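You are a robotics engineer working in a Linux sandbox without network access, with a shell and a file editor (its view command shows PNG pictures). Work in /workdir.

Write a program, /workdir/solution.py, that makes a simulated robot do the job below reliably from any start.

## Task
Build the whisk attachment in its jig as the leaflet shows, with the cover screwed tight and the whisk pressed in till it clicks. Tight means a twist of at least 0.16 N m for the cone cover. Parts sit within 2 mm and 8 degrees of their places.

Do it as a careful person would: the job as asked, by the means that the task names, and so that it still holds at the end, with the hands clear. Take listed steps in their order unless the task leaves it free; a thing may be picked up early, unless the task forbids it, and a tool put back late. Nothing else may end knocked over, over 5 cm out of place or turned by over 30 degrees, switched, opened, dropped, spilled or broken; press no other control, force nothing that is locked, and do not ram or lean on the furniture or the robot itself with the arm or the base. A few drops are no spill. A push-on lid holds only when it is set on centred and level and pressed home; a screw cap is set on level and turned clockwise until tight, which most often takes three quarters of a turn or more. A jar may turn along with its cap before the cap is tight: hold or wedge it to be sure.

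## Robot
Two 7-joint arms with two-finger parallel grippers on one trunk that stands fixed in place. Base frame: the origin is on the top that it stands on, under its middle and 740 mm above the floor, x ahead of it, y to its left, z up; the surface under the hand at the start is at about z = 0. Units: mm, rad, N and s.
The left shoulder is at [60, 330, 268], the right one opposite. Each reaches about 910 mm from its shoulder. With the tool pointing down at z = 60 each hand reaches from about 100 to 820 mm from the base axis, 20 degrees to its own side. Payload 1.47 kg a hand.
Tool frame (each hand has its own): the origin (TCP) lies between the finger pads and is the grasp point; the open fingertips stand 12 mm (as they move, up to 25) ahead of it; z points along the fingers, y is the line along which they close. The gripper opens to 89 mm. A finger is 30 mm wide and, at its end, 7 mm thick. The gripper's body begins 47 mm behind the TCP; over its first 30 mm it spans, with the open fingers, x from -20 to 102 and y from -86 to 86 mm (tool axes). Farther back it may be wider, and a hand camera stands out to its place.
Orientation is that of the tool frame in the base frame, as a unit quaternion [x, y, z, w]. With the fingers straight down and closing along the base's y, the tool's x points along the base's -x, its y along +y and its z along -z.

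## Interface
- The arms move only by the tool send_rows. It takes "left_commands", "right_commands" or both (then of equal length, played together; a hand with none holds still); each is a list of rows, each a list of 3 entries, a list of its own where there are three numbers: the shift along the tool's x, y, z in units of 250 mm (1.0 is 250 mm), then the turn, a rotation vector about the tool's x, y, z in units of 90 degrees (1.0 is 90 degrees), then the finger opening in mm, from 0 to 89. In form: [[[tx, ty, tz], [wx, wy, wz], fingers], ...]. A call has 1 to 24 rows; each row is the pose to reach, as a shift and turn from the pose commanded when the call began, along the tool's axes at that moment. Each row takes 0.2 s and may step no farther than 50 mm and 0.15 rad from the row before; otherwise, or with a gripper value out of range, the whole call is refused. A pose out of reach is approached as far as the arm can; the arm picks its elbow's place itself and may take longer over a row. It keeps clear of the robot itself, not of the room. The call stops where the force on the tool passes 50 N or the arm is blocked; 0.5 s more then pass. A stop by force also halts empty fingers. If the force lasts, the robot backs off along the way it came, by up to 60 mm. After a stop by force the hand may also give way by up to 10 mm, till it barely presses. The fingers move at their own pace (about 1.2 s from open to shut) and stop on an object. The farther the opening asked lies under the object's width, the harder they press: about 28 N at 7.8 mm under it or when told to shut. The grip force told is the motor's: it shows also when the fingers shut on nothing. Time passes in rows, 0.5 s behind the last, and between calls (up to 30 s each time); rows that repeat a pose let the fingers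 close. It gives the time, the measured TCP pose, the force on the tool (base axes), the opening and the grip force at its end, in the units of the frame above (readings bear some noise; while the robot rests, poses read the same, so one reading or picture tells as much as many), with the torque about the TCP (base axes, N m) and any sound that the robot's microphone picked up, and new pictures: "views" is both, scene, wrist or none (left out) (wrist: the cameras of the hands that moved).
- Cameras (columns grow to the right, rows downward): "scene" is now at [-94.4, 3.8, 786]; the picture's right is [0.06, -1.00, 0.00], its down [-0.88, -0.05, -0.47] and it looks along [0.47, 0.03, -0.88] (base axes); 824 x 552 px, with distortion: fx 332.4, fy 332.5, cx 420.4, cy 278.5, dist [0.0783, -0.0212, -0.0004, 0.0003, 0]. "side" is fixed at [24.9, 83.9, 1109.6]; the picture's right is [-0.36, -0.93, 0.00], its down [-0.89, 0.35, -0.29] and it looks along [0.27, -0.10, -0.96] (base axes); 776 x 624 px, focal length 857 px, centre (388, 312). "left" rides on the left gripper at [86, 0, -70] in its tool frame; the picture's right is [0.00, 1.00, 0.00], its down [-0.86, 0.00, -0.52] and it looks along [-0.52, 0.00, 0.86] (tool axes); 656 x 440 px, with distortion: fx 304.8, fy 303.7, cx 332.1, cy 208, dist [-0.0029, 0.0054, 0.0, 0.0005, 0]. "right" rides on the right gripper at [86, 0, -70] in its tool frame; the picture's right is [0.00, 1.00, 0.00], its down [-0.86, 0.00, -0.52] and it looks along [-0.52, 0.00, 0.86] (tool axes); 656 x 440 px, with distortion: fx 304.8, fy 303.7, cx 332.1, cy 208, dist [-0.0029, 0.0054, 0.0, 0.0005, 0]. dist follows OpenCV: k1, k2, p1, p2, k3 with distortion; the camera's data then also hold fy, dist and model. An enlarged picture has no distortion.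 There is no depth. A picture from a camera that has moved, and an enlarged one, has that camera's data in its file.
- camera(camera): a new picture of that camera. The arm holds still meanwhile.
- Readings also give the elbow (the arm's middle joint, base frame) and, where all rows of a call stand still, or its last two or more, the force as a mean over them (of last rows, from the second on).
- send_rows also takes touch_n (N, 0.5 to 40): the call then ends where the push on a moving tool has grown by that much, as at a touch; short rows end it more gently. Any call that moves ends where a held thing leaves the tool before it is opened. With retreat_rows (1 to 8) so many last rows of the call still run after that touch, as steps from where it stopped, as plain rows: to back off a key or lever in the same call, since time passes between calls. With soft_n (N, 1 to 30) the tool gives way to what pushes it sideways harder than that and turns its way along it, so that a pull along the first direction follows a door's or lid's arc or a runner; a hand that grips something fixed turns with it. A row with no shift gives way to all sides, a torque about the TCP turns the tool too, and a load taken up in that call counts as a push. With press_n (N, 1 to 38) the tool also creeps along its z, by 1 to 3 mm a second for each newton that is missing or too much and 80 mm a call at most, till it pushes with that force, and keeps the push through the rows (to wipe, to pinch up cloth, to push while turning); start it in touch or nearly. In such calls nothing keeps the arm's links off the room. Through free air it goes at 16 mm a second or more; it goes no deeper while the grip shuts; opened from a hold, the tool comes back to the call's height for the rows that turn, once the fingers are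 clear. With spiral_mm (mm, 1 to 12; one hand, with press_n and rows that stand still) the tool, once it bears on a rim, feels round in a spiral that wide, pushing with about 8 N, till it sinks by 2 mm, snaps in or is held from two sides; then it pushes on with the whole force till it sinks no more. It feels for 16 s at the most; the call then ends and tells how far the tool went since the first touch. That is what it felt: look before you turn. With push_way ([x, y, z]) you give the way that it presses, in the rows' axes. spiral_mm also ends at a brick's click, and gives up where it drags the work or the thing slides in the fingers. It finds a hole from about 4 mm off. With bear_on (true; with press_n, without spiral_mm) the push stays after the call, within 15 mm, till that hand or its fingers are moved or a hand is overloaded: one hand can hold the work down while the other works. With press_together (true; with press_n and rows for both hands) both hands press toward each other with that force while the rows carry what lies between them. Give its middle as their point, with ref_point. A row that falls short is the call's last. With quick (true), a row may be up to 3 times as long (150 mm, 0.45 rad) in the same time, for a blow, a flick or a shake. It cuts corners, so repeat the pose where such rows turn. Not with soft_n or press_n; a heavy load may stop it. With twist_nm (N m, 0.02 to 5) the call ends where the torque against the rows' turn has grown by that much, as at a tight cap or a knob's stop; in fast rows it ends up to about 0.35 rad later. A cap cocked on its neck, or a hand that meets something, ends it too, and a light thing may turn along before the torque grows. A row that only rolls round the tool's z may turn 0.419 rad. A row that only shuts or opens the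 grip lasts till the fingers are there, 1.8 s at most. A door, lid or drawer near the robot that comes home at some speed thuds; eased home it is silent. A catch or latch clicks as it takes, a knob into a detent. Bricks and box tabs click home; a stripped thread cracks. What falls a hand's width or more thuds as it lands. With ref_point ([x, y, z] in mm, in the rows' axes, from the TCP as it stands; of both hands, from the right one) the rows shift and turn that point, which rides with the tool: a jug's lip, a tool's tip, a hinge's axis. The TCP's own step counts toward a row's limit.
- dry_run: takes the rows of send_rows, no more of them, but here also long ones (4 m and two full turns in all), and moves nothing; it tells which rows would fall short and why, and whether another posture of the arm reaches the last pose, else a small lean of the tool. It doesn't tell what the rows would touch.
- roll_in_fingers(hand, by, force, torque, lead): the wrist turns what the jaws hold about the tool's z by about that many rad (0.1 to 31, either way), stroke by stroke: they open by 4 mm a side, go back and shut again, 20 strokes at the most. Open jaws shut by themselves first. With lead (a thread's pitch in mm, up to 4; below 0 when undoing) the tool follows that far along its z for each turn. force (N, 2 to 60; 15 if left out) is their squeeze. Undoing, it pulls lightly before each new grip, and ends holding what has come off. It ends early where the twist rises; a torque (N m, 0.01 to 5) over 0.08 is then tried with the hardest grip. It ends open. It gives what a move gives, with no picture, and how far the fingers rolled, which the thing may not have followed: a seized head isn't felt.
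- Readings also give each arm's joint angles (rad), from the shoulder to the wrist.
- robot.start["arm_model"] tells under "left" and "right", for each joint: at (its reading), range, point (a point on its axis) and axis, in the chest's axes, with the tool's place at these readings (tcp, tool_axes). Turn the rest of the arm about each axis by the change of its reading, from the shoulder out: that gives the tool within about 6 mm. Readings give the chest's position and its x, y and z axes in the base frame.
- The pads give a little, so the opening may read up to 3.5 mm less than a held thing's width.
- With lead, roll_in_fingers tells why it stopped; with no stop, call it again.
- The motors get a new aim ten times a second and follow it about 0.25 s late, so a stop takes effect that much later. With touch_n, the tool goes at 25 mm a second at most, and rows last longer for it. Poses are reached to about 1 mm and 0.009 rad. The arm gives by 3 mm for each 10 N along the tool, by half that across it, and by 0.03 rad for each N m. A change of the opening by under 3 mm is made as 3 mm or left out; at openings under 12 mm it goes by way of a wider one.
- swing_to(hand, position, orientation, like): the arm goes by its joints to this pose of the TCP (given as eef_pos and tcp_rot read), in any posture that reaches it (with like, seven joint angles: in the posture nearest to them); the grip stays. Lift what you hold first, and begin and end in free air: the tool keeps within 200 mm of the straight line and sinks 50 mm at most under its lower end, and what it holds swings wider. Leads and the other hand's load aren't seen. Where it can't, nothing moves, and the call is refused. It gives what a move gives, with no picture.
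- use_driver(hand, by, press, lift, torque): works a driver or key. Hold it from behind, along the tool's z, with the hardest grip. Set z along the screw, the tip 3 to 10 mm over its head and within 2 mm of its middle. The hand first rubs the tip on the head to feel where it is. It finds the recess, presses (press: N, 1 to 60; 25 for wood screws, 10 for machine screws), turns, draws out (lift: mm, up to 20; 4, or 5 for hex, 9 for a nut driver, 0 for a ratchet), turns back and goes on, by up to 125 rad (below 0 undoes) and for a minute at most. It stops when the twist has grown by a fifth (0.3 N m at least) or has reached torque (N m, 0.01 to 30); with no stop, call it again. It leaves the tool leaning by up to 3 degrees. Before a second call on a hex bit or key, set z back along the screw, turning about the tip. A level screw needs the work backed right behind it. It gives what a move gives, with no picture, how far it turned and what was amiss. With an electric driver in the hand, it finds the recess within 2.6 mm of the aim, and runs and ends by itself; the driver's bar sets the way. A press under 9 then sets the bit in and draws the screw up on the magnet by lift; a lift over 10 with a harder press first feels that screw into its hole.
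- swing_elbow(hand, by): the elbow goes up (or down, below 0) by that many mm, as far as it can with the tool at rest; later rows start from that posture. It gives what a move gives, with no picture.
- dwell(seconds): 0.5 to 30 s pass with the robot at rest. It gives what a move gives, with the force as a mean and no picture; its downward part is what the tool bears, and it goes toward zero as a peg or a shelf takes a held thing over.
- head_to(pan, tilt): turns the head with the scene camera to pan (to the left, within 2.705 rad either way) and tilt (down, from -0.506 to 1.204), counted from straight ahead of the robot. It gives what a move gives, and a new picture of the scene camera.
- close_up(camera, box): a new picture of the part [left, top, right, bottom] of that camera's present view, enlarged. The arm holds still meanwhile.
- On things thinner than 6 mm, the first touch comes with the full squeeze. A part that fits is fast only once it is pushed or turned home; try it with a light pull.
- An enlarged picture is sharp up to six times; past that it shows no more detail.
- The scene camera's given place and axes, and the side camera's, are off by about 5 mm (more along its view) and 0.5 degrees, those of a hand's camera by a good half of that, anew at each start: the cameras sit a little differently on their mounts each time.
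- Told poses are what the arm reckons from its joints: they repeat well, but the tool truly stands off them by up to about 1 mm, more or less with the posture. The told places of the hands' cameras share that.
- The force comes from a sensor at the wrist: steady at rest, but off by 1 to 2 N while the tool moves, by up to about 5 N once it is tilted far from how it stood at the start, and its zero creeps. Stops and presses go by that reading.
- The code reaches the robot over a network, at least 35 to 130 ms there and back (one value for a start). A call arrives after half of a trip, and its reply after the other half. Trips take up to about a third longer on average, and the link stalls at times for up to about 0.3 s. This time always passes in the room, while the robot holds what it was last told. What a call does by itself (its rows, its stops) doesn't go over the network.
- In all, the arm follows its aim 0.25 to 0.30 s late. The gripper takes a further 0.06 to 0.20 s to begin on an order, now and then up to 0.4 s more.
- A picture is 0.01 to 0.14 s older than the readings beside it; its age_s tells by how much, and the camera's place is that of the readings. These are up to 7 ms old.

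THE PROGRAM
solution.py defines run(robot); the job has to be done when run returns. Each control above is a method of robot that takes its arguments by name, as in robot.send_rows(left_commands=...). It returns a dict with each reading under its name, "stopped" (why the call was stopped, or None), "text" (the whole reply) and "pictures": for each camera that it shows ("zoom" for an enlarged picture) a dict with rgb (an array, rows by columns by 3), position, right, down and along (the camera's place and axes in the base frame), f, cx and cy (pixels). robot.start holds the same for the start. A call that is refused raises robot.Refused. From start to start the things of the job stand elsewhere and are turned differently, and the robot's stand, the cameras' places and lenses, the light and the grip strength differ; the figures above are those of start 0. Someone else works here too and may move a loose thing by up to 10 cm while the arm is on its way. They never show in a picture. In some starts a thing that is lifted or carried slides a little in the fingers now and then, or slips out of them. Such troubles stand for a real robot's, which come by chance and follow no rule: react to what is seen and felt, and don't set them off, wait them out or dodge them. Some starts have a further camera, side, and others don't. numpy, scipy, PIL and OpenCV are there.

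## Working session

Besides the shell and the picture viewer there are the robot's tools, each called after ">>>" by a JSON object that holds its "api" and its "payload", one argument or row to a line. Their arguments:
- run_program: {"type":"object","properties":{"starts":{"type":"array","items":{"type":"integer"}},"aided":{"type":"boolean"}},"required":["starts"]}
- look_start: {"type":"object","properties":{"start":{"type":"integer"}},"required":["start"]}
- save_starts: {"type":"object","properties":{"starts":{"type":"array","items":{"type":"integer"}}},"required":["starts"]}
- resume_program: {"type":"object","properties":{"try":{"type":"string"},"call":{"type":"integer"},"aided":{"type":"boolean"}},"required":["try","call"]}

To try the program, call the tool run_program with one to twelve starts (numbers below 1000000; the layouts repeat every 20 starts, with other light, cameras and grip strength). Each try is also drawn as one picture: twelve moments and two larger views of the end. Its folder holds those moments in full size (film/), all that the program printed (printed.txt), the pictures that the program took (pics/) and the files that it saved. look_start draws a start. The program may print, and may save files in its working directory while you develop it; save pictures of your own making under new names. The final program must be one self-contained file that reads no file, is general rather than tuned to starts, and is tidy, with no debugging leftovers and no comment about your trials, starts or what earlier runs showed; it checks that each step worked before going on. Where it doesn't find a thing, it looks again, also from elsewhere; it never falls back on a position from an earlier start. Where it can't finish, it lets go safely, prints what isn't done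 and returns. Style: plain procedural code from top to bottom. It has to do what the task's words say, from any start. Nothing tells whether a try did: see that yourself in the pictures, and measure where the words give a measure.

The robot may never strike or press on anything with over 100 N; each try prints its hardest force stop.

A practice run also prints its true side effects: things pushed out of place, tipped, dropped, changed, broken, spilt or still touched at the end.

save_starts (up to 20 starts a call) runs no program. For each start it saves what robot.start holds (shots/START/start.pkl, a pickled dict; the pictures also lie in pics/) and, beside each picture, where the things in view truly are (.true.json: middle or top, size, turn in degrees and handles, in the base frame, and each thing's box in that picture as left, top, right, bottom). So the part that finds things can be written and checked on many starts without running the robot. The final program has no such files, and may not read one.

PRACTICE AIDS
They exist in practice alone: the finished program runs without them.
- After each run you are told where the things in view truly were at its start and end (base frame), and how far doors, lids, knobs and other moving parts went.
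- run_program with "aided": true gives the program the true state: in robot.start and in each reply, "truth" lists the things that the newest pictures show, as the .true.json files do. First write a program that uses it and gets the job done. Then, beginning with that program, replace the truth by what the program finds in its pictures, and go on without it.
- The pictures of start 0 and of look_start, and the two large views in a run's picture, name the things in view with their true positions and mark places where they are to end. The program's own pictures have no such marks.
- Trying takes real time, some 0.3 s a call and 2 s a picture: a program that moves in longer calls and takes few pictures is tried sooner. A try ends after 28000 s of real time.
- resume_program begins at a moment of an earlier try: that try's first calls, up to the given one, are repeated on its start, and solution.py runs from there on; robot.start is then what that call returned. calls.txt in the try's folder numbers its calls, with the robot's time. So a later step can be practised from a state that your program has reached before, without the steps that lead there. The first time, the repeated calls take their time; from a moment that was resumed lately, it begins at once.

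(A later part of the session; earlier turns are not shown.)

```bash
cd /workdir && cat dev/src/10_models.py dev/src/20_vision.py
```

```text
"""Builds the whisk attachment in its jig, in the leaflet's order.

Units are mm, rad and N.  A part's pose is (position of the middle of its underside, rotation matrix).
A hand's pose is [x, y, z, yaw, lean]: at yaw 0 and lean 0 the fingers point down and the camera faces the robot.
"""
import functools
import itertools

import cv2
import numpy as np
from scipy.spatial.transform import Rotation

TURN = 2 * np.pi
QUARTER = TURN / 4
UP = np.array([0.0, 0.0, 1.0])

# ---------------------------------------------------------------- the parts

PLATE_TOP = 8.0
HOLDER_TOP = 16.0
PIN_CIRCLE = 13.2
PIN_SPOTS = [PIN_CIRCLE * np.array([np.cos(a), np.sin(a), 0]) for a in np.arange(3) * TURN / 3]


def toothed(count, flank, z):
    """Outline of a gear's face; flank lists (radius, half width) from root to tip."""
    side = [(r, -w / r) for r, w in flank] + [(r, w / r) for r, w in flank[::-1]]
    ring = [(r * np.cos(a + k * TURN / count), r * np.sin(a + k * TURN / count), z)
            for k in range(count) for r, a in side]
    return ring + ring[:1]


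def hoop(centre, radius, z):
    return [(centre[0] + radius * np.cos(a), centre[1] + radius * np.sin(a), z) for a in np.linspace(0, TURN, 17)]


def teeth(bottom, top):
    """The edges of a small gear's teeth as they show from the side."""
    faces = [toothed(12, GEAR_FLANK, z) for z in (bottom, top)]
    return faces + [[a, b] for a, b in zip(*faces) if np.hypot(a[0], a[1]) > 7]


def lug(x):
    root = 28.2 * np.sign(x)
    return [[(root, 7, 10.4), (x, 7, 10.4), (x, -7, 10.4), (root, -7, 10.4)],
            [(x, 7, 10.4), (x, 7, 0), (x, -7, 0), (x, -7, 10.4)]]


def washer(bore, outer, height, inner_bevel, outer_bevel, foot):
    return [(bore, foot), (outer, foot), (outer, height - outer_bevel), (outer - outer_bevel, height),
            (bore + inner_bevel, height), (bore, height - inner_bevel)]


GEAR_FLANK = [(5.35, 1.16), (6.45, 1.0), (7.72, 0.37)]
PIN = [(0, 7.4), (2, 7.4), (2, 21.25), (0.8, 22.5), (0, 22.5)]
WIRE_RADIUS = 0.6
WIRE = [(4.4, 50), (18.1, 99), (22.4, 118), (22.7, 128), (19.8, 139), (14.6, 149), (8.7, 155.5), (0, 158.5)]

# profile: (radius, height) round the section; rims: those of its corners that show as circles (all, if left out);
# sides: those of its edges that show as outlines; lines: further edges; fallen: all that, if it differs from the
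# side; folds: turns that look alike (0: round); bulk: (radius, top) of stacked cylinders that hold it.
SHAPES = {
    "cup": dict(profile=[(6.75, 0.5), (28.9, 0.5), (28.9, 14.0), (26.2, 14.3), (26.2, 23), (25.4, 24), (24.1, 24),
                         (23.5, 23.4), (23.5, 20.6), (10.95, 20.6), (10.1, 19.8), (10.1, 15.7), (6.75, 15.7)],
                rims=[0, 1, 2, 5, 6, 8, 9, 10, 11, 12], sides=[1], lines=lug(32.4) + lug(-32.4), folds=2,
                bulk=[(33, 10.5), (29, 14), (26.3, 24)]),
    "bush": dict(profile=washer(5.22, 10, 9, 0.8, 0.8, 0.85), sides=[1], folds=0, bulk=[(10, 9)]),
    "sun pinion": dict(profile=[(0, 0), (4.9, 0), (4.9, 15), (7.6, 15), (7.6, 19), (5.35, 19), (5.35, 29), (0, 29)],
                       rims=[1, 3], sides=[1, 3], lines=[toothed(12, GEAR_FLANK, 29)], folds=12,
                       fallen=dict(profile=[(0, 0), (4.1, 0), (4.9, 0.8), (4.9, 15), (7.6, 15), (7.6, 19), (7, 19),
                                            (7, 29), (0, 29)], rims=[1, 2, 3, 4, 5], sides=[2, 4], lines=teeth(19, 29)),
                       bulk=[(5, 15), (7.7, 29)]),
    "carrier": dict(profile=[(10.45, 0.4), (18.35, 0.4), (18.35, 7.1), (18.05, 7.4), (10.45, 7.4)], rims=[0, 1, 2, 4],
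                    sides=[1], pins=True, folds=3, bulk=[(18.4, 7.4), (15.3, 22.5)]),
    "planet": dict(profile=[(2.25, 0), (5.35, 0), (5.35, 10.25), (2.25, 10.25)], rims=[3],
                   lines=[toothed(12, GEAR_FLANK, 10.25)], folds=12, bulk=[(7.7, 10.25)],
                   fallen=dict(profile=[(2.25, 0), (7, 0), (7, 10.25), (2.25, 10.25)], rims=[0, 3],
                               lines=teeth(0, 10.25))),
    "ring gear": dict(profile=[(21, 0), (23.35, 0), (23.35, 18), (21, 18)], rims=[1, 2], sides=[1],
                      lines=[toothed(36, [(18.6, 1.28), (19.8, 0.83), (21, 0.25)], 18)], folds=36,
                      fallen=dict(profile=[(19.5, 0), (23.35, 0), (23.35, 18), (19.5, 18)], sides=[1]),
                      bulk=[(23.4, 18)]),
    "spindle": dict(profile=[(0, 0), (18.35, 0), (18.35, 7.2), (17.95, 7.6), (6, 7.6), (6, 39.6), (5, 40.6),
                             (4, 40.6), (2.8, 39.3), (2.8, 30), (0, 30)], sides=[1, 4],
                    lines=[hoop(spot, 2.4, 7.6) for spot in PIN_SPOTS], folds=3, bulk=[(18.4, 7.6), (6, 40.6)]),
    "spacer": dict(profile=[(6.3, 0), (9, 0), (9, 8), (7.05, 8), (6.3, 7.25)], sides=[1], folds=0, bulk=[(9, 8)]),
    "bearing": dict(profile=[(6.3, 0.4), (11, 0.4), (11, 7.5), (10.5, 8), (9.6, 8), (7.7, 8), (6.85, 8), (6.3, 7.45)],
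                    sides=[1], folds=0, bulk=[(11, 8)]),
    "cover": dict(profile=[(6.55, 0), (29.2, 0), (29.2, 25.4), (15.4, 44.6), (14.4, 51.3), (13.4, 52.3), (6.55, 52.3)],
                  rims=[1, 2, 4, 5, 6], sides=[1, 2], folds=0, bulk=[(29.5, 29), (25, 38), (19, 52.3)]),
    "seal": dict(profile=washer(6.3, 10.5, 8, 0.72, 1.2, 0.75), sides=[1], folds=0, bulk=[(10.5, 8)]),
    "whisk": dict(profile=[(0, 0), (2.5, 0), (2.5, 10), (5.5, 10), (7, 11.5), (7, 43), (5, 45), (0, 45)],
                  rims=[1, 4, 5, 6], sides=[1, 4], wires=True, folds=8,
                  bulk=[(2.5, 10), (7, 58), (12, 78), (18, 99), (23.5, 145), (17, 159)]),
}

# usual: how well its edges agree with a picture from afar, standing and fallen; colour: its brightness, redness and
# blueness against the bench; slants: the angles of its axis over level at which it can rest when it doesn't stand.
LOOKS = {
    "cup": dict(usual=(0.68, 0.6), colour=(-0.47, 0.04, 0.0), slants=[-QUARTER, 0]),
    "bush": dict(usual=(0.85, 0.7), colour=(0.1, 0.32, -0.53), slants=[0]),
    "sun pinion": dict(usual=(0.47, 0.45), colour=(0.3, 0.01, 0.0), slants=[-QUARTER, 0, 0.18]),
    "carrier": dict(usual=(0.6, 0.55), colour=(0.13, 0.44, -0.42), slants=[-QUARTER, 0, -0.3]),
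    "planet": dict(usual=(0.38, 0.5), colour=(0.66, 0.05, -0.08), slants=[0]),
    "ring gear": dict(usual=(0.6, 0.6), colour=(-0.26, -0.43, -0.03), slants=[0]),
    "spindle": dict(usual=(0.72, 0.6), colour=(0.6, 0.03, -0.01), slants=[-0.36]),
    "spacer": dict(usual=(0.82, 0.7), colour=(-0.04, -0.52, -0.55), slants=[0]),
    "bearing": dict(usual=(0.72, 0.6), colour=(0.0, 0.17, -0.03), slants=[0]),
    "cover": dict(usual=(0.77, 0.65), colour=(-0.78, 0.02, 0.02), slants=[-QUARTER, 0, -0.52]),
    "seal": dict(usual=(0.85, 0.7), colour=(-0.19, 0.85, -0.07), slants=[0]),
    "whisk": dict(usual=0.45),
}

# width: across the fingers; hold: the fingertips' height on it when it stands; waists: (height, width) where it is
# taken when it doesn't; squeeze: how far a soft part is pressed; seat: its underside's height when fitted; release:
# that height when it is let go, where the fingers need room; thread: that height before it is screwed down.
HANDLING = {
    "cup": dict(width=52.5, hold=15.2, waists=[(7, 60)], seat=8),
    "bush": dict(width=20, hold=4.6, waists=[(4.5, 20)], seat=23.7, release=28.2),
    "sun pinion": dict(width=15, hold=20, waists=[(22, 15), (10, 15)], seat=17.7),
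    "carrier": dict(width=36.7, hold=3.2, waists=[(4, 36.7)], seat=28.6, release=30.5),
    "planet": dict(width=14, hold=5.5, waists=[(5, 15)], seat=36.3, release=42.5),
    "ring gear": dict(width=46.7, hold=8, waists=[(9, 46.7)], seat=28.6),
    "spindle": dict(width=12, hold=22, waists=[(28, 12)], seat=46.6),
    "spacer": dict(width=18, hold=2, waists=[(4, 18)], seat=54.2),
    "bearing": dict(width=22, hold=2, waists=[(4, 22)], seat=62.2),
    "cover": dict(width=58.5, hold=11, waists=[(12, 58.5)], seat=23.6, thread=30),
    "seal": dict(width=21, squeeze=2.2, hold=2, waists=[(4, 21)], seat=75.9, release=82.5),
    "whisk": dict(width=14, waists=[(26, 14), (36, 14), (122, 43)], seat=76),
}

PARTS = {name: dict(shape, **LOOKS[name], **HANDLING[name], radius=max(shape["bulk"])[0], height=shape["bulk"][-1][1])
         for name, shape in SHAPES.items()}

ORDER = ["cup", "bush", "sun pinion", "carrier", "planet", "planet", "planet", "ring gear", "spindle", "spacer",
         "bearing", "cover", "seal", "whisk"]


def first(pair):
    return pair[0]


def spin(angle):
    c, s = np.cos(angle), np.sin(angle)
    return np.array([[c, -s, 0], [s, c, 0], [0, 0, 1]])


def heading(rotation):
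    return np.arctan2(rotation[1, 0] - rotation[0, 1], rotation[0, 0] + rotation[1, 1])


def tilt(rotation):
    return np.arccos(np.clip(rotation[2, 2], -1, 1))


def bearing_of(vector):
    return np.arctan2(vector[1], vector[0])


def lying(pose):
    return abs(pose[1][2, 2]) < 0.85


def askew(pose):
    return abs(pose[1][2, 2]) < 0.985


def upright(pose):
    return pose[1][2, 2] > 0.85


def along(pose, height):
    """The point so far up a thing's axis."""
    return pose[0] + height * pose[1][:, 2]


def middle_of(name, pose):
    return along(pose, PARTS[name]["height"] / 2)


def resting(name, spot, turn, slant):
    """The pose of a part that rests at spot's height with its middle over spot and its axis slant rad over level."""
    part = PARTS[name]
    rotation = spin(turn) @ Rotation.from_rotvec([0, QUARTER - slant, 0]).as_matrix()
    tops = [top for _, top in part["bulk"]]
    lowest = min(z * np.sin(slant) - radius * np.cos(slant)
                 for (radius, top), bottom in zip(part["bulk"], [0] + tops) for z in (bottom, top))
    return np.r_[spot[:2] - part["height"] / 2 * rotation[:2, 2], spot[2] - lowest], rotation


def wrap(angle, period=TURN):
    return (angle + period / 2) % period - period / 2


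def arc(radius, z, angles):
    c, s = np.cos(angles), np.sin(angles)
    return np.stack([radius * c, radius * s, z + 0 * c, -s, c, 0 * c], 1)


def stroke(a, b, spacing=1.2):
    a, b = np.array(a, float), np.array(b, float)
    length = np.linalg.norm(b - a)
    count = max(1, int(length / spacing))
    return np.c_[a + np.outer((np.arange(count) + 0.5) / count, b - a), np.tile((b - a) / length, (count, 1))]


def lathe_edges(profile, rims, sides, eye):
    """Points and tangents on the circles and outlines of a turned shape, seen from eye."""
    edges = [arc(r, z, np.linspace(0, TURN, int(16 + 4 * r), endpoint=False))
             for k, (r, z) in enumerate(profile) if r > 0 and (rims is None or k in rims)]
    for (r0, z0), (r1, z1) in (profile[k:k + 2] for k in sides):
        graze = (r0 + (r1 - r0) * (eye[2] - z0) / (z1 - z0)) / np.hypot(eye[0], eye[1])
        if abs(graze) < 0.97:
            for angle in np.arctan2(eye[1], eye[0]) + np.arccos(graze) * np.array([-1, 1]):
                edges.append(stroke(spin(angle) @ [r0, 0, z0], spin(angle) @ [r1, 0, z1]))
    return np.vstack(edges)


@functools.cache
def section(profile):
    """The inside of a turned shape's section, in tenths of a millimetre."""
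    solid = cv2.fillPoly(np.zeros((700, 400), np.uint8), [np.int32(np.round(np.array(profile) * 10 + [0, 10]))], 1)
    return cv2.erode(solid, np.ones((3, 3)))


def shaded(profile, points, eye):
    """Which of the points the turned shape hides from eye."""
    way = (eye - points) / np.linalg.norm(eye - points, axis=1, keepdims=True)
    rays = points[:, None] + np.r_[0.5:4:0.3, 4:100:1.3][:, None] * way[:, None]
    rows = np.clip(rays[..., 2] * 10 + 10.5, 0, 699).astype(int)
    columns = np.clip(np.hypot(rays[..., 0], rays[..., 1]) * 10 + 0.5, 0, 399).astype(int)
    return section(tuple(profile))[rows, columns].any(1)


def rectangle(depth, width):
    corners = [(x * depth / 2, y * width / 2, 0) for x, y in ((1, 1), (-1, 1), (-1, -1), (1, -1), (1, 1))]
    return np.vstack([stroke(a, b, 3) for a, b in zip(corners, corners[1:])])


def jig_edges(eye):
    angles = np.radians(np.r_[-70:71:2.5, 110:251:2.5])
    facing = np.cos(angles) * eye[0] + np.sin(angles) * eye[1]
    return np.vstack([arc(36.9, 8, angles[facing <= 36.9]), arc(36.9, 0, angles[facing > 36.9]),
                      arc(29.4, 0, angles[facing < 29.4]), arc(29.4, 7.6, angles[facing >= 29.4]),
                      rectangle(94.9, 122.9)])


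def wire_edges(eye):
    wire = np.vstack([stroke((r0, 0, z0), (r1, 0, z1), 5) for (r0, z0), (r1, z1) in zip(WIRE, WIRE[1:])])
    wires = np.vstack([(wire.reshape(-1, 3) @ spin(k * TURN / 8).T).reshape(-1, 6) for k in range(8)])
    aside = np.cross(wires[:, 3:], eye - wires[:, :3])
    aside = np.c_[WIRE_RADIUS * aside / np.linalg.norm(aside, axis=1, keepdims=True), 0 * aside]
    return np.vstack([wires + aside, wires - aside])


def shape_of(name, fallen):
    return PARTS[name].get("fallen", PARTS[name]) if fallen else PARTS[name]


@functools.cache
def line_edges(name, fallen):
    lines = shape_of(name, fallen).get("lines", [])
    return np.vstack([np.zeros((0, 6))] + [stroke(a, b) for line in lines for a, b in zip(line, line[1:])])


def part_edges(name, eye, fallen):
    """Points and tangents on the edges of a thing that show from eye, all in the thing's own frame."""
    if name not in PARTS:
        return jig_edges(eye) if name == "jig" else rectangle(60, 130)
    part = shape_of(name, fallen)
    edges = [lathe_edges(part["profile"], part.get("rims"), part.get("sides", []), eye), line_edges(name, fallen)]
    solids = [(part["profile"], np.zeros(3))]
    if part.get("pins"):
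        edges += [lathe_edges(PIN, [2, 3], [1], eye - spot) + np.r_[spot, 0, 0, 0] for spot in PIN_SPOTS]
        solids += [(PIN, spot) for spot in PIN_SPOTS]
    if part.get("wires"):
        edges.append(wire_edges(eye))
    edges = np.vstack(edges)
    for profile, spot in solids:
        edges = edges[~shaded(profile, edges[:, :3] - spot, eye - spot)]
    return edges


# ---------------------------------------------------------------- measuring in pictures


def make_view(picture, position=None):
    """A picture with its camera: axes holds right, down and along as columns."""
    u, _, v = np.linalg.svd(np.stack([picture["right"], picture["down"], picture["along"]], 1))
    image = cv2.GaussianBlur(16 * np.sqrt(picture["rgb"].astype(np.float32) + 4), (0, 0), 1.0)
    grain = np.median(np.linalg.norm(image[::3, 1:] - image[::3, :-1], axis=2))
    return dict(rgb=picture["rgb"], image=image, grain=max(grain, 0.5), axes=u @ v,
                eye=np.array(picture["position"] if position is None else position, float),
                focal=np.array([picture["f"], picture.get("fy", picture["f"])]),
                centre=np.array([picture["cx"], picture["cy"]]) - 0.5)


def remounted(view, error):
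    """The view with its camera shifted and turned by error, given in the camera's axes."""
    return dict(view, eye=view["eye"] + view["axes"] @ error[:3],
                axes=view["axes"] @ Rotation.from_rotvec(error[3:]).as_matrix())


def project(view, points):
    local = (np.asarray(points, float) - view["eye"]) @ view["axes"]
    return view["centre"] + view["focal"] * local[..., :2] / np.maximum(local[..., 2:], 1)


def on_plane(view, pixels, z):
    flat = (np.asarray(pixels, float) - view["centre"]) / view["focal"]
    way = np.concatenate([flat, np.ones_like(flat[..., :1])], -1) @ view["axes"].T
    return view["eye"] + way * (z - view["eye"][2]) / np.minimum(way[..., 2:], -1e-3)


def pixels_per_mm(view, point):
    return view["focal"][0] / ((point - view["eye"]) @ view["axes"][:, 2])


def within(view, pixels, margin=3):
    return ((pixels > margin) & (pixels < np.array(view["rgb"].shape[1::-1]) - 1 - margin)).all(-1)


def sample(image, pixels):
    pixels = pixels.astype(np.float32)
    return cv2.remap(image, pixels[..., 0], pixels[..., 1], cv2.INTER_LINEAR, borderMode=cv2.BORDER_REPLICATE)


def seen_edges(view, name, pose):
    """The thing's edges, in its own frame, that lie in the picture and aren't hidden by fingers or other parts."""
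    position, rotation = pose
    edges = part_edges(name, (view["eye"] - position) @ rotation, not upright(pose))
    points = edges[:, :3] @ rotation.T + position
    pixels = project(view, points)
    keep = within(view, pixels)
    for hull, origin, outward in view.get("fingers", []):
        covered = np.array([cv2.pointPolygonTest(hull, tuple(pixel), False) > 0 for pixel in pixels.tolist()], bool)
        keep &= ~(covered & ((points - origin) @ outward > 0.5))
    for other, (origin, axes) in view.get("solids", []):
        keep &= ~shaded(PARTS[other]["profile"], (points - origin) @ axes, (view["eye"] - origin) @ axes)
    return edges[keep]


def edge_normals(view, edges, pose):
    position, rotation = pose
    points = edges[:, :3] @ rotation.T + position
    pixels = project(view, points)
    tangents = project(view, points + 0.05 * edges[:, 3:] @ rotation.T) - pixels
    tangents /= np.linalg.norm(tangents, axis=1, keepdims=True) + 1e-9
    return pixels, tangents[:, ::-1] * [-1, 1]


def snap(view, edges, pose, reach):
    """For each edge point: the picture's edge near it (within reach pixels), its normal and a weight."""
    pixels, normals = edge_normals(view, edges, pose)
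    steps = np.arange(-np.ceil(reach) - 1, np.ceil(reach) + 1.1, 0.5)
    line = pixels[:, None] + steps[:, None] * normals[:, None]
    aside = 1.5 * normals[:, None, ::-1] * [-1, 1]
    shades = sum(sample(view["image"], line + k * aside) for k in (-1, 0, 1)) / 3
    slope = np.linalg.norm(shades[:, 2:] - shades[:, :-2], axis=2)
    inner, steps = slope[:, 1:-1], steps[2:-2]
    merit = np.sqrt(inner) * (inner >= slope[:, 2:]) * (inner >= slope[:, :-2]) * np.exp(-(steps / reach) ** 2)
    rows, best = np.arange(len(pixels)), merit.argmax(1)
    a, b, c = slope[rows, best], slope[rows, best + 1], slope[rows, best + 2]
    offset = np.clip(steps[best] + 0.25 * (a - c) / np.minimum(a - 2 * b + c, -1e-6), -reach - 1, reach + 1)
    weight = np.clip((b - 1.3 * view["grain"]) / (3 + 2 * view["grain"]), 0, 1) * (merit.max(1) > 0)
    return pixels + offset[:, None] * normals, normals, weight


def solve(misses, start, slack, guess, soft):
    """One robust Gauss-Newton step from guess; each unknown is tied to start within its slack."""
    now = misses(guess)
    jacobian = np.stack([(misses(guess + 1e-4 * unit) - now) / 1e-4 for unit in np.eye(len(guess))], 1)
    tie = (3 * soft / np.asarray(slack, float)) ** 2
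    step = np.zeros(len(guess))
    for _ in range(5):
        weighted = jacobian.T / (1 + ((now + jacobian @ step) / soft) ** 2)
        step = -np.linalg.solve(weighted @ jacobian + np.diag(tie), weighted @ now + tie * (guess - start))
    return guess + step


def nudged(pose, change, pivot):
    """The pose shifted by change[:3] and turned by change[3:] about the point pivot mm up its axis."""
    position, rotation = pose
    turned = Rotation.from_rotvec(change[3:]).as_matrix() @ rotation
    return position + change[:3] + pivot * (rotation[:, 2] - turned[:, 2]), turned


def fit(view, name, pose, rise=0.3, lean=0.002, reach=1.0):
    """Lays the thing's edges on the picture's.  rise and lean say how far its height and tilt may be off, reach
    how far (mm) its edges.  Gives the pose and the share of its edges that were found."""
    part = PARTS.get(name, dict(height=0, folds=2))
    slack = [5, 5, rise, lean, lean, 0.3 if part["folds"] or lying(pose) else 1e-4]
    pivot, change, share = min(part["height"], 45) * 0.7, np.zeros(6), 0.0
    for pixels in np.geomspace(max(3, reach * pixels_per_mm(view, pose[0])), 2, 6).tolist() + [2]:
        edges = seen_edges(view, name, nudged(pose, change, pivot))
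        if len(edges) < 25:
            return pose, 0.0
        found, normals, weight = snap(view, edges, nudged(pose, change, pivot), pixels)

        def misses(trial):
            position, rotation = nudged(pose, trial, pivot)
            return ((project(view, edges[:, :3] @ rotation.T + position) - found) * normals).sum(1)

        change = solve(lambda trial: weight * misses(trial), np.zeros(6), slack, change, pixels / 4)
        share = np.mean(np.minimum(2 * weight, 1) * (np.abs(misses(change)) < 1.2))
    return nudged(pose, change, pivot), share


def doubled(ways):
    """The vectors at twice their angles, so that opposite ones agree."""
    return np.stack([ways[..., 0] ** 2 - ways[..., 1] ** 2, 2 * ways[..., 0] * ways[..., 1]], -1)


def edge_field(view, scale):
    """The picture's edges at a reduced scale, each as a vector at twice its angle and of length up to 1."""
    key = round(scale, 1)
    fields = view.setdefault("fields", {})
    if key not in fields:
        image = cv2.resize(view["image"], None, fx=key, fy=key, interpolation=cv2.INTER_AREA)
        gx, gy = cv2.Scharr(image, -1, 1, 0) / 32, cv2.Scharr(image, -1, 0, 1) / 32
        field = np.dstack([(gx * gx - gy * gy).sum(2), (2 * gx * gy).sum(2)])
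        energy = (gx * gx + gy * gy).sum(2)
        fields[key] = cv2.GaussianBlur(field / (energy + 9 + 4 * np.median(energy))[..., None], (0, 0), 0.6)
    return fields[key], key


def accord(agreed, ways):
    """One score for edge points that agree so well with a picture.  Edges of all directions have to."""
    weights = (1 + ways @ np.array(hoop((0, 0), 1, 0))[:, :2].T) ** 2
    return min(agreed.mean(), (agreed @ weights / (weights.sum(0) + 12)).min() + 0.15)


def match(view, name, pose, radius, fineness=3.0):
    """Slides the thing level by up to radius mm to where its edges agree best with the picture: (score, pose)."""
    position, rotation = pose
    edges = seen_edges(view, name, pose)
    if len(edges) < 25:
        return 0.0, pose
    middle = position + rotation @ edges[:, :3].mean(0)
    field, scale = edge_field(view, np.clip(fineness / pixels_per_mm(view, middle), 0.1, 1))
    pixels, normals = edge_normals(view, edges, pose)
    cells, ways = np.round((pixels + 0.5) * scale - 0.5).astype(int), doubled(normals)
    low, room = cells.min(0), int(radius * pixels_per_mm(view, middle) * scale) + 1
    template = np.zeros(tuple(cells.max(0) - low + 1)[::-1] + (2,), np.float32)
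    np.add.at(template, (cells[:, 1] - low[1], cells[:, 0] - low[0]), ways)
    shift = np.float32([[1, 0, room - low[0]], [0, 1, room - low[1]]])
    window = cv2.warpAffine(field, shift, (template.shape[1] + 2 * room, template.shape[0] + 2 * room))
    best = np.array(cv2.minMaxLoc(cv2.matchTemplate(window, template, cv2.TM_CCORR))[3])
    columns, rows = (cells - low + best).T
    moved = on_plane(view, project(view, middle) + (best - room) / scale, middle[2])
    agreed = (window[rows, columns] * ways).sum(1)
    return agreed.mean() if name == "whisk" else accord(agreed, ways), (position + moved - middle, rotation)


def agreement(view, name, pose):
    """For each edge point in sight, from -1 to 1: how plainly the picture has an edge there that runs its way.
    Gives these and the points' doubled normals."""
    pixels, normals = edge_normals(view, seen_edges(view, name, pose), pose)
    field, scale = edge_field(view, np.clip(3 / pixels_per_mm(view, pose[0]), 0.2, 1))
    return (sample(field, (pixels[None] + 0.5) * scale - 0.5)[0] * doubled(normals)).sum(1), doubled(normals)


def turned_round(pose, folds, count):
    """The pose, and that many in all that differ from it by a turn about its axis."""
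    return [(pose[0], pose[1] @ spin(TURN / folds * k / count)) for k in range(count)] if folds else [pose]


def locate(view, name, pose, radius, rise=0.3, lean=0.002):
    """Finds the thing within radius mm of the pose, however it is turned: (pose, share of its edges found)."""
    folds = PARTS[name]["folds"] if name in PARTS else 0
    for reach in (radius, 2.0) if radius > 4 else (radius,):
        _, pose = max((match(view, name, turned, reach) for turned in turned_round(pose, folds, 6)), key=first)
    pose, share = fit(view, name, pose, rise, lean, 0.7)
    if folds in (2, 3) and share > 0.3:
        pose = max(turned_round(pose, folds, 45), key=lambda turned: np.sum(agreement(view, name, turned)[0] - 0.25))
        pose, share = fit(view, name, pose, rise, lean, 0.7)
    return pose, share
```

```bash
cd /workdir && cat dev/src/30_motion.py dev/src/40_room.py
```

```text
# ---------------------------------------------------------------- moving

SIDE = {"left": 1, "right": -1}
OTHER = {"left": "right", "right": "left"}
SHOULDER = {hand: np.array([60.0, 330.0 * side]) for hand, side in SIDE.items()}
WRIST_BACK = 247.0
CAMERA_SPOT = np.array([86.0, 0.0, -70.0])
OPEN, SHUT = 89.0, 0.0

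# What the program knows: the last readings; for each hand its commanded pose and opening, its camera's error,
# the jig as it sees it and what it holds; the loose things on the bench; the parts fitted so far.
state = {}


class Trouble(Exception):
    """A step went wrong and may be tried again."""


def tool_axes(pose):
    c, s = np.cos(pose[4]), np.sin(pose[4])
    return spin(pose[3]) @ np.array([[-c, 0, -s], [0, 1, 0], [s, 0, -c]])


def tip_reach(opening):
    """How far the fingertips stand ahead of the TCP."""
    return np.sqrt(55 ** 2 - (opening / 2 - 9) ** 2) - 29.8


def reading(hand, name):
    return np.array(state["readings"][f"{hand}_{name}"], float)


def measured_frame(hand):
    return reading(hand, "eef_pos"), Rotation.from_quat(reading(hand, "tcp_rot")).as_matrix()


def here(hand):
    """The hand's measured pose, its yaw counted on past whole turns."""
    position, axes = measured_frame(hand)
    yaw = state[hand]["yaw"] + wrap(np.arctan2(-axes[0, 1], axes[1, 1]) - state[hand]["yaw"])
    return np.r_[position, yaw, np.arctan2(axes[2, 0], -axes[2, 2])]


def rows_for(hand, poses, opening):
    (position, axes), rows, last = measured_frame(hand), [], np.zeros(3)
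    for pose in poses:
        turn = Rotation.from_matrix(axes.T @ tool_axes(pose)).as_rotvec()
        last = turn * (1 - TURN / np.linalg.norm(turn)) if np.linalg.norm(turn - last) > np.pi else turn
        rows.append([((pose[:3] - position) @ axes / 250).tolist(), (last / QUARTER).tolist(), float(opening)])
    return rows


def send(robot, hand, rows, **options):
    """Plays the rows and gives why they were stopped, if they were.  Watches over what the hand holds."""
    before = reading(hand, "eef_pos")
    state["readings"] = robot.send_rows(**{f"{hand}_commands": rows}, **options)
    state[hand].update(opening=rows[-1][2], yaw=here(hand)[3])
    stopped, held, width = state["readings"]["stopped"], state[hand]["held"], reading(hand, "width")
    squeezing = rows[-1][2] > 0 and reading(hand, "grasp_force") > 1
    if held and ("left the tool" in (stopped or "") and not squeezing or width < 1.5):
        way = reading(hand, "eef_pos") - before
        state["last had"][held["name"]] = before + way * max(0.5, 1 - 60 / (np.linalg.norm(way) + 1))
        state[hand]["held"] = None
        raise Trouble(f"the {held['name']} slipped out of the fingers")
    if held and width < held["width"] - 4:
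        held.update(width=width, pose=(held["pose"][0] - 15 * UP @ measured_frame(hand)[1], held["pose"][1]))
        raise Trouble(f"the {held['name']} slid in the fingers")
    return stopped


def path(start, goals, step):
    poses = []
    for goal in goals:
        change = np.array(goal, float) - start
        count = int(np.ceil(max(np.linalg.norm(change[:3]) / step, np.hypot(change[3], change[4]) / 0.135, 1)))
        poses += [start + change * (k + 1) / count for k in range(count)]
        start = poses[-1]
    return poses


def move(robot, hand, goals, opening=None, step=42.0, rest=0, **options):
    """Goes through the goals in straight lines and rests for some rows.  Gives why it was stopped, if it was."""
    opening = state[hand]["opening"] if opening is None else opening
    poses = path(here(hand), goals, step)
    poses += poses[-1:] * rest
    for done in range(0, len(poses), 22):
        stopped = send(robot, hand, rows_for(hand, poses[done:done + 22], opening), **options)
        if stopped:
            return stopped
    return None


def roll(robot, hand, angle, rate, opening, **options):
    """Turns the hand clockwise about its own axis, rate rad a row.  Gives why it was stopped, if it was."""
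    count = int(np.ceil(abs(angle) / rate))
    state[hand]["yaw"] = here(hand)[3] - angle / 2
    turns = np.linspace(0, angle / QUARTER, count + 1)[1:]
    return send(robot, hand, [[[0, 0, 0], [0, 0, turn], float(opening)] for turn in turns.tolist()], **options)


def raised(pose, by):
    return pose + [0, 0, by, 0, 0]


def still(opening, count=2):
    return [[[0, 0, 0], [0, 0, 0], float(opening)]] * count


def azimuth(hand, point):
    return bearing_of(point[:2] - SHOULDER[hand])


def easy_yaw(hand, point):
    return azimuth(hand, point) + SIDE[hand] * np.radians(75)


def nearer_hand(point):
    return "left" if point[1] > 0 else "right"


def wrist_yaws(hand, point, yaw, period):
    """The yaws, equal to yaw but for whole periods, that the wrist allows over the point."""
    middle = azimuth(hand, point) + SIDE[hand] * np.radians(168)
    yaws = middle + wrap(yaw - middle, period) + period * np.arange(-40, 41)
    return yaws[np.abs(yaws - middle) <= np.radians(158)]


def hand_view(robot, hand, point, half):
    """An enlarged picture from the hand's camera of the space half mm round the point."""
    arm = state[hand]
    pose = here(hand)
    axes = tool_axes(pose)
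    eye = pose[:3] + axes @ CAMERA_SPOT
    nominal = dict(eye=eye, axes=axes @ [[0, -0.855, -0.518], [1, 0, 0], [0, -0.518, 0.855]], **arm["lens"])
    nominal = remounted(nominal, arm["mount"])
    size = arm["size"] * np.clip(2 * half * pixels_per_mm(nominal, point) / arm["size"][1], 1 / 5.5, 1)
    corner = np.clip(project(nominal, point) - size / 2, 0, arm["size"] - size)
    picture = robot.close_up(camera=hand, box=np.r_[corner, corner + size].tolist())["pictures"]["zoom"]
    view = remounted(make_view(picture, eye), arm["mount"])
    gap, tip = reading(hand, "width") / 2, tip_reach(reading(hand, "width"))
    view["fingers"] = []
    for side in (-1, 1):
        corners = np.array([(x, side * y, z) for x in (-16, 16)
                            for y, z in ((gap, tip + 1), (gap + 9, tip + 1), (gap, -30), (gap + 25, -30))])
        hull = cv2.convexHull(project(view, pose[:3] + corners @ axes.T).astype(np.float32))
        view["fingers"].append((hull, pose[:3] + side * gap * axes[:, 1], side * axes[:, 1]))
    return view


# ---------------------------------------------------------------- keeping clear of things

# Joint angles for the parked hand: with the elbow out of the head camera's view, and ready for work.
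FOLDED = [0.9, -1.0, -0.75, 2.2, -0.65, 1.75, -1.6]
READY = [-0.45, -0.62, 0, 2.33, 0, 1.43, -2.29]
BODY_POINTS = np.array([(x, y, -47) for x in (-20, 0, 20) for y in np.linspace(-66, 66, 11)]
                       + [(x, y, -47) for x in np.linspace(36, 102, 6) for y in np.linspace(-36, 36, 7)]
                       + [(42 * np.cos(a), 64 * np.sin(a), z) for a in np.arange(16) * TURN / 16
                          for z in (-77, -165, -260)])


def discs(name, pose):
    """Rows of (x, y, radius, top): upright cylinders that together hold the thing."""
    slant, bottom, rows = np.sin(tilt(pose[1])), 0.0, []
    for radius, top in PARTS[name]["bulk"]:
        for height in np.linspace(bottom, top, 2 + int((top - bottom) * slant / 8)):
            point = along(pose, height)
            rows.append([point[0], point[1], radius, point[2] + radius * slant])
        bottom = top
    return np.array(rows)


def slab(pose, length, width, top):
    spots = np.array([(x, y, 0) for x in np.linspace(-1, 1, int(length / 12)) * (length / 2 - 7)
                      for y in np.linspace(-1, 1, int(width / 12)) * (width / 2 - 7)]) @ pose[1].T + pose[0]
    return np.c_[spots[:, :2], np.tile([9, top], (len(spots), 1))]


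def jig_discs(jig):
    nuts = [[*(jig[0] + jig[1] @ [37 * x, 51 * y, 0])[:2], 6, PLATE_TOP + 4] for x in (-1, 1) for y in (-1, 1)]
    return np.vstack([slab(jig, 95, 123, PLATE_TOP), [[*jig[0][:2], 37, PLATE_TOP + 8]], nuts])


def obstacles(but=None):
    """Everything on the bench as discs, but for the given thing."""
    things = [thing for thing in state["loose"] + state["fitted"] if thing is not but]
    return np.vstack([state["furniture"]] + [discs(thing["name"], thing["pose"]) for thing in things])


def tall_furniture():
    return state["furniture"][state["furniture"][:, 3] > 30]


def floor_at(spot, blocks):
    """The point on the bench, or on top of the discs that stand there, at this spot."""
    return np.r_[spot[:2], blocks[gaps(spot[None], blocks)[0] < 0, 3].max(initial=0)]


def stack_top():
    return max([PLATE_TOP + 8] + [discs(thing["name"], thing["pose"])[:, 3].max() for thing in state["fitted"]])


def finger_points(opening):
    gap, tip = opening / 2, tip_reach(opening)
    return np.array([(x, side * (gap + out), tip - back) for x in np.linspace(-15, 15, 5) for side in (-1, 1)
                     for out, back in ((0, 0), (7, 0), (13, 10), (14, 25), (15, 42), (25, 52), (36, 62))])


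def hand_points(pose, opening, held=None):
    """Points on the outside of the hand at this pose, and of what it holds."""
    points = [finger_points(opening), BODY_POINTS]
    if held:
        (position, rotation), bottom = held["pose"], 0.0
        for radius, top in PARTS[held["name"]]["bulk"]:
            angles = np.linspace(0, TURN, int(8 + radius / 2), endpoint=False)
            for r, z in ((radius, bottom), (radius, (bottom + top) / 2), (radius, top), (radius / 2, bottom)):
                points.append(arc(r, z, angles)[:, :3] @ rotation.T + position)
            bottom = top
    return np.vstack(points) @ tool_axes(pose).T + pose[:3]


def gaps(points, blocks):
    """Level distances from each point to each disc."""
    return np.hypot(points[:, :1] - blocks[:, 0], points[:, 1:2] - blocks[:, 1]) - blocks[:, 2]


def apart(some, others):
    """The least level distance between two sets of discs."""
    return (gaps(some, others) - some[:, 2:3]).min(initial=999)


def clearance(points, blocks):
    """The least level distance from the points to a disc that reaches up to them."""
    return np.where(points[:, 2:] < blocks[:, 3] + 1, gaps(points, blocks), 99).min(initial=99)


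def lift_needed(points, blocks, margin):
    """How far the points must rise to pass over the bench and all discs within margin of them."""
    return np.where(gaps(points, blocks) < margin, blocks[:, 3] - points[:, 2:], -999).max(initial=-points[:, 2].min())


def lifted_clear(hand, pose, opening, by):
    """The pose, raised if need be till the hand and what it holds are so far over the things near them."""
    return raised(pose, max(0, lift_needed(hand_points(pose, opening, state[hand]["held"]), obstacles(), 10) + by))


def wrist_spot(pose):
    return pose[:2] - WRIST_BACK * tool_axes(pose)[:2, 2]


def trunk_room(points):
    """The least level distance from the points to the space that the robot keeps round its mast and its arms' feet."""
    return gaps(points, np.array([[0, 0, 30], *([*base, 73] for base in SHOULDER.values())])).min()


def arm_room(hand, pose):
    """Roughly how far (mm) the pose lies inside what the arm can do; below 0 it is outside."""
    wrist = wrist_spot(pose)
    stretch = np.linalg.norm(wrist - SHOULDER[hand])
    return min(stretch - 195, 725 - stretch - 0.6 * max(pose[2] - 100, 0), np.linalg.norm(wrist) - 75,
               np.linalg.norm(wrist - SHOULDER[OTHER[hand]]) - 135, trunk_room(hand_points(pose, 20)))


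def route(hand, goal, step, delay=0.0):
    """Poses from here to the goal, with the wrist on a curve round the shoulder.  The hand does its turning with the
    fingers down, and begins it after the share delay of the way (below 0: ends it that much early)."""
    ends = (here(hand), goal)
    radii = [np.linalg.norm(wrist_spot(pose) - SHOULDER[hand]) for pose in ends]
    angles = [azimuth(hand, wrist_spot(pose)) for pose in ends]
    turns = np.array([[pose[3] - angle, pose[4]] for pose, angle in zip(ends, angles)])
    if np.ptp(turns[:, 0]) > 0.5:
        turns = np.array([turns[0], turns[0] * [1, 0], turns[1] * [1, 0], turns[1]])
    turned = np.r_[0, np.linalg.norm(np.diff(turns, axis=0), axis=1).cumsum()]
    length = np.hypot(np.ptp(radii), max(radii) * np.ptp(angles))
    count = int(max(length / step, turned[-1] / 0.125 / (1 - abs(delay)))) + 1
    progress = (np.linspace(0, 1, count + 1) - max(delay, 0)) / (1 - abs(delay)) * turned[-1]
    radii, angles, poses = (np.linspace(*pair, count + 1) for pair in (radii, angles, ends))
    poses[:, 3] = np.interp(progress, turned, turns[:, 0]) + angles
    poses[:, 4] = np.interp(progress, turned, turns[:, 1])
    for pose, radius, angle in zip(poses, radii, angles):
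        pose[:2] += SHOULDER[hand] + radius * spin(angle)[:2, 0] - wrist_spot(pose)
    return poses


def travel(robot, hand, goal, opening=None, rest=2):
    """Takes the hand to the goal over whatever stands between: high and brisk when empty, low when it carries."""
    held, blocks = state[hand]["held"], obstacles()
    width = reading(hand, "width") if held else max(reading(hand, "width"), opening or 0)
    poses = max((route(hand, goal, 30 if held else 40, delay) for delay in (0, 0.5, -0.5)),
                key=lambda poses: min(20, *(trunk_room(hand_points(pose, width, held)) for pose in poses)))
    floor = np.array([pose[2] + lift_needed(hand_points(pose, width, held), blocks, 14) for pose in poses])
    floor = floor + 12 if held else np.maximum(floor + 25, 105)
    floor = np.array([floor[max(k - 1, 0):k + 2].max() for k in range(len(floor))])
    steps = np.arange(len(poses))
    lowest = np.maximum(poses[0, 2] - 14 * steps, goal[2] - 22 * steps[::-1]) if held else poses[:, 2]
    poses[:, 2] = np.maximum(floor, lowest)
    stopped = move(robot, hand, [*poses, goal], opening, rest=rest, step=46)
    if stopped:
        raise Trouble(stopped)
    if np.abs((here(hand) - goal) * [1, 1, 1, 100, 100]).max() > 1.5:
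        move(robot, hand, [goal], rest=rest)
    if np.abs((here(hand) - goal) * [1, 1, 1, 100, 100]).max() > 4:
        state[hand]["out of reach"].append(goal)
        raise Trouble("the arm didn't get to its place")


def ruled_out(hand, goal):
    return any(np.abs((goal - pose) * [1, 1, 0, 50, 50]).max() < 4 for pose in state[hand]["out of reach"])


def in_reach(robot, hand, goal, opening):
    """Asks the robot whether the arm gets to the goal and the space over it, unless that is plain."""
    if ruled_out(hand, goal):
        return False
    if arm_room(hand, goal) > 70 and abs(goal[4]) < 0.1:
        return True
    poses = route(hand, raised(goal, 70), 60)
    poses = [*poses[np.unique(np.linspace(1, len(poses) - 1, 16).astype(int))], raised(goal, 35), goal]
    short = "short" in robot.dry_run(**{f"{hand}_commands": rows_for(hand, poses, opening)})["text"]
    state[hand]["out of reach"] += [goal] * short
    return not short


def swing(robot, hand, pose, posture):
    """Takes the hand to the pose with the arm's joints as near to the posture as can be."""
    turn = Rotation.from_matrix(tool_axes(pose)).as_quat().tolist()
    state["readings"] = robot.swing_to(hand=hand, position=pose[:3].tolist(), orientation=turn, like=list(posture))


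def park(robot, hand, posture=None):
    """Takes the empty hand up and aside and, if one is given, the arm into that posture."""
    goal = np.array([330, 460 * SIDE[hand], 320, 1.3 * SIDE[hand], 0])
    if np.linalg.norm(here(hand)[:3] - goal[:3]) > 20:
        travel(robot, hand, goal, rest=0)
    if posture and np.abs(reading(hand, "joint angles") - posture)[:3].max() > 0.3:
        swing(robot, hand, goal, posture)
```

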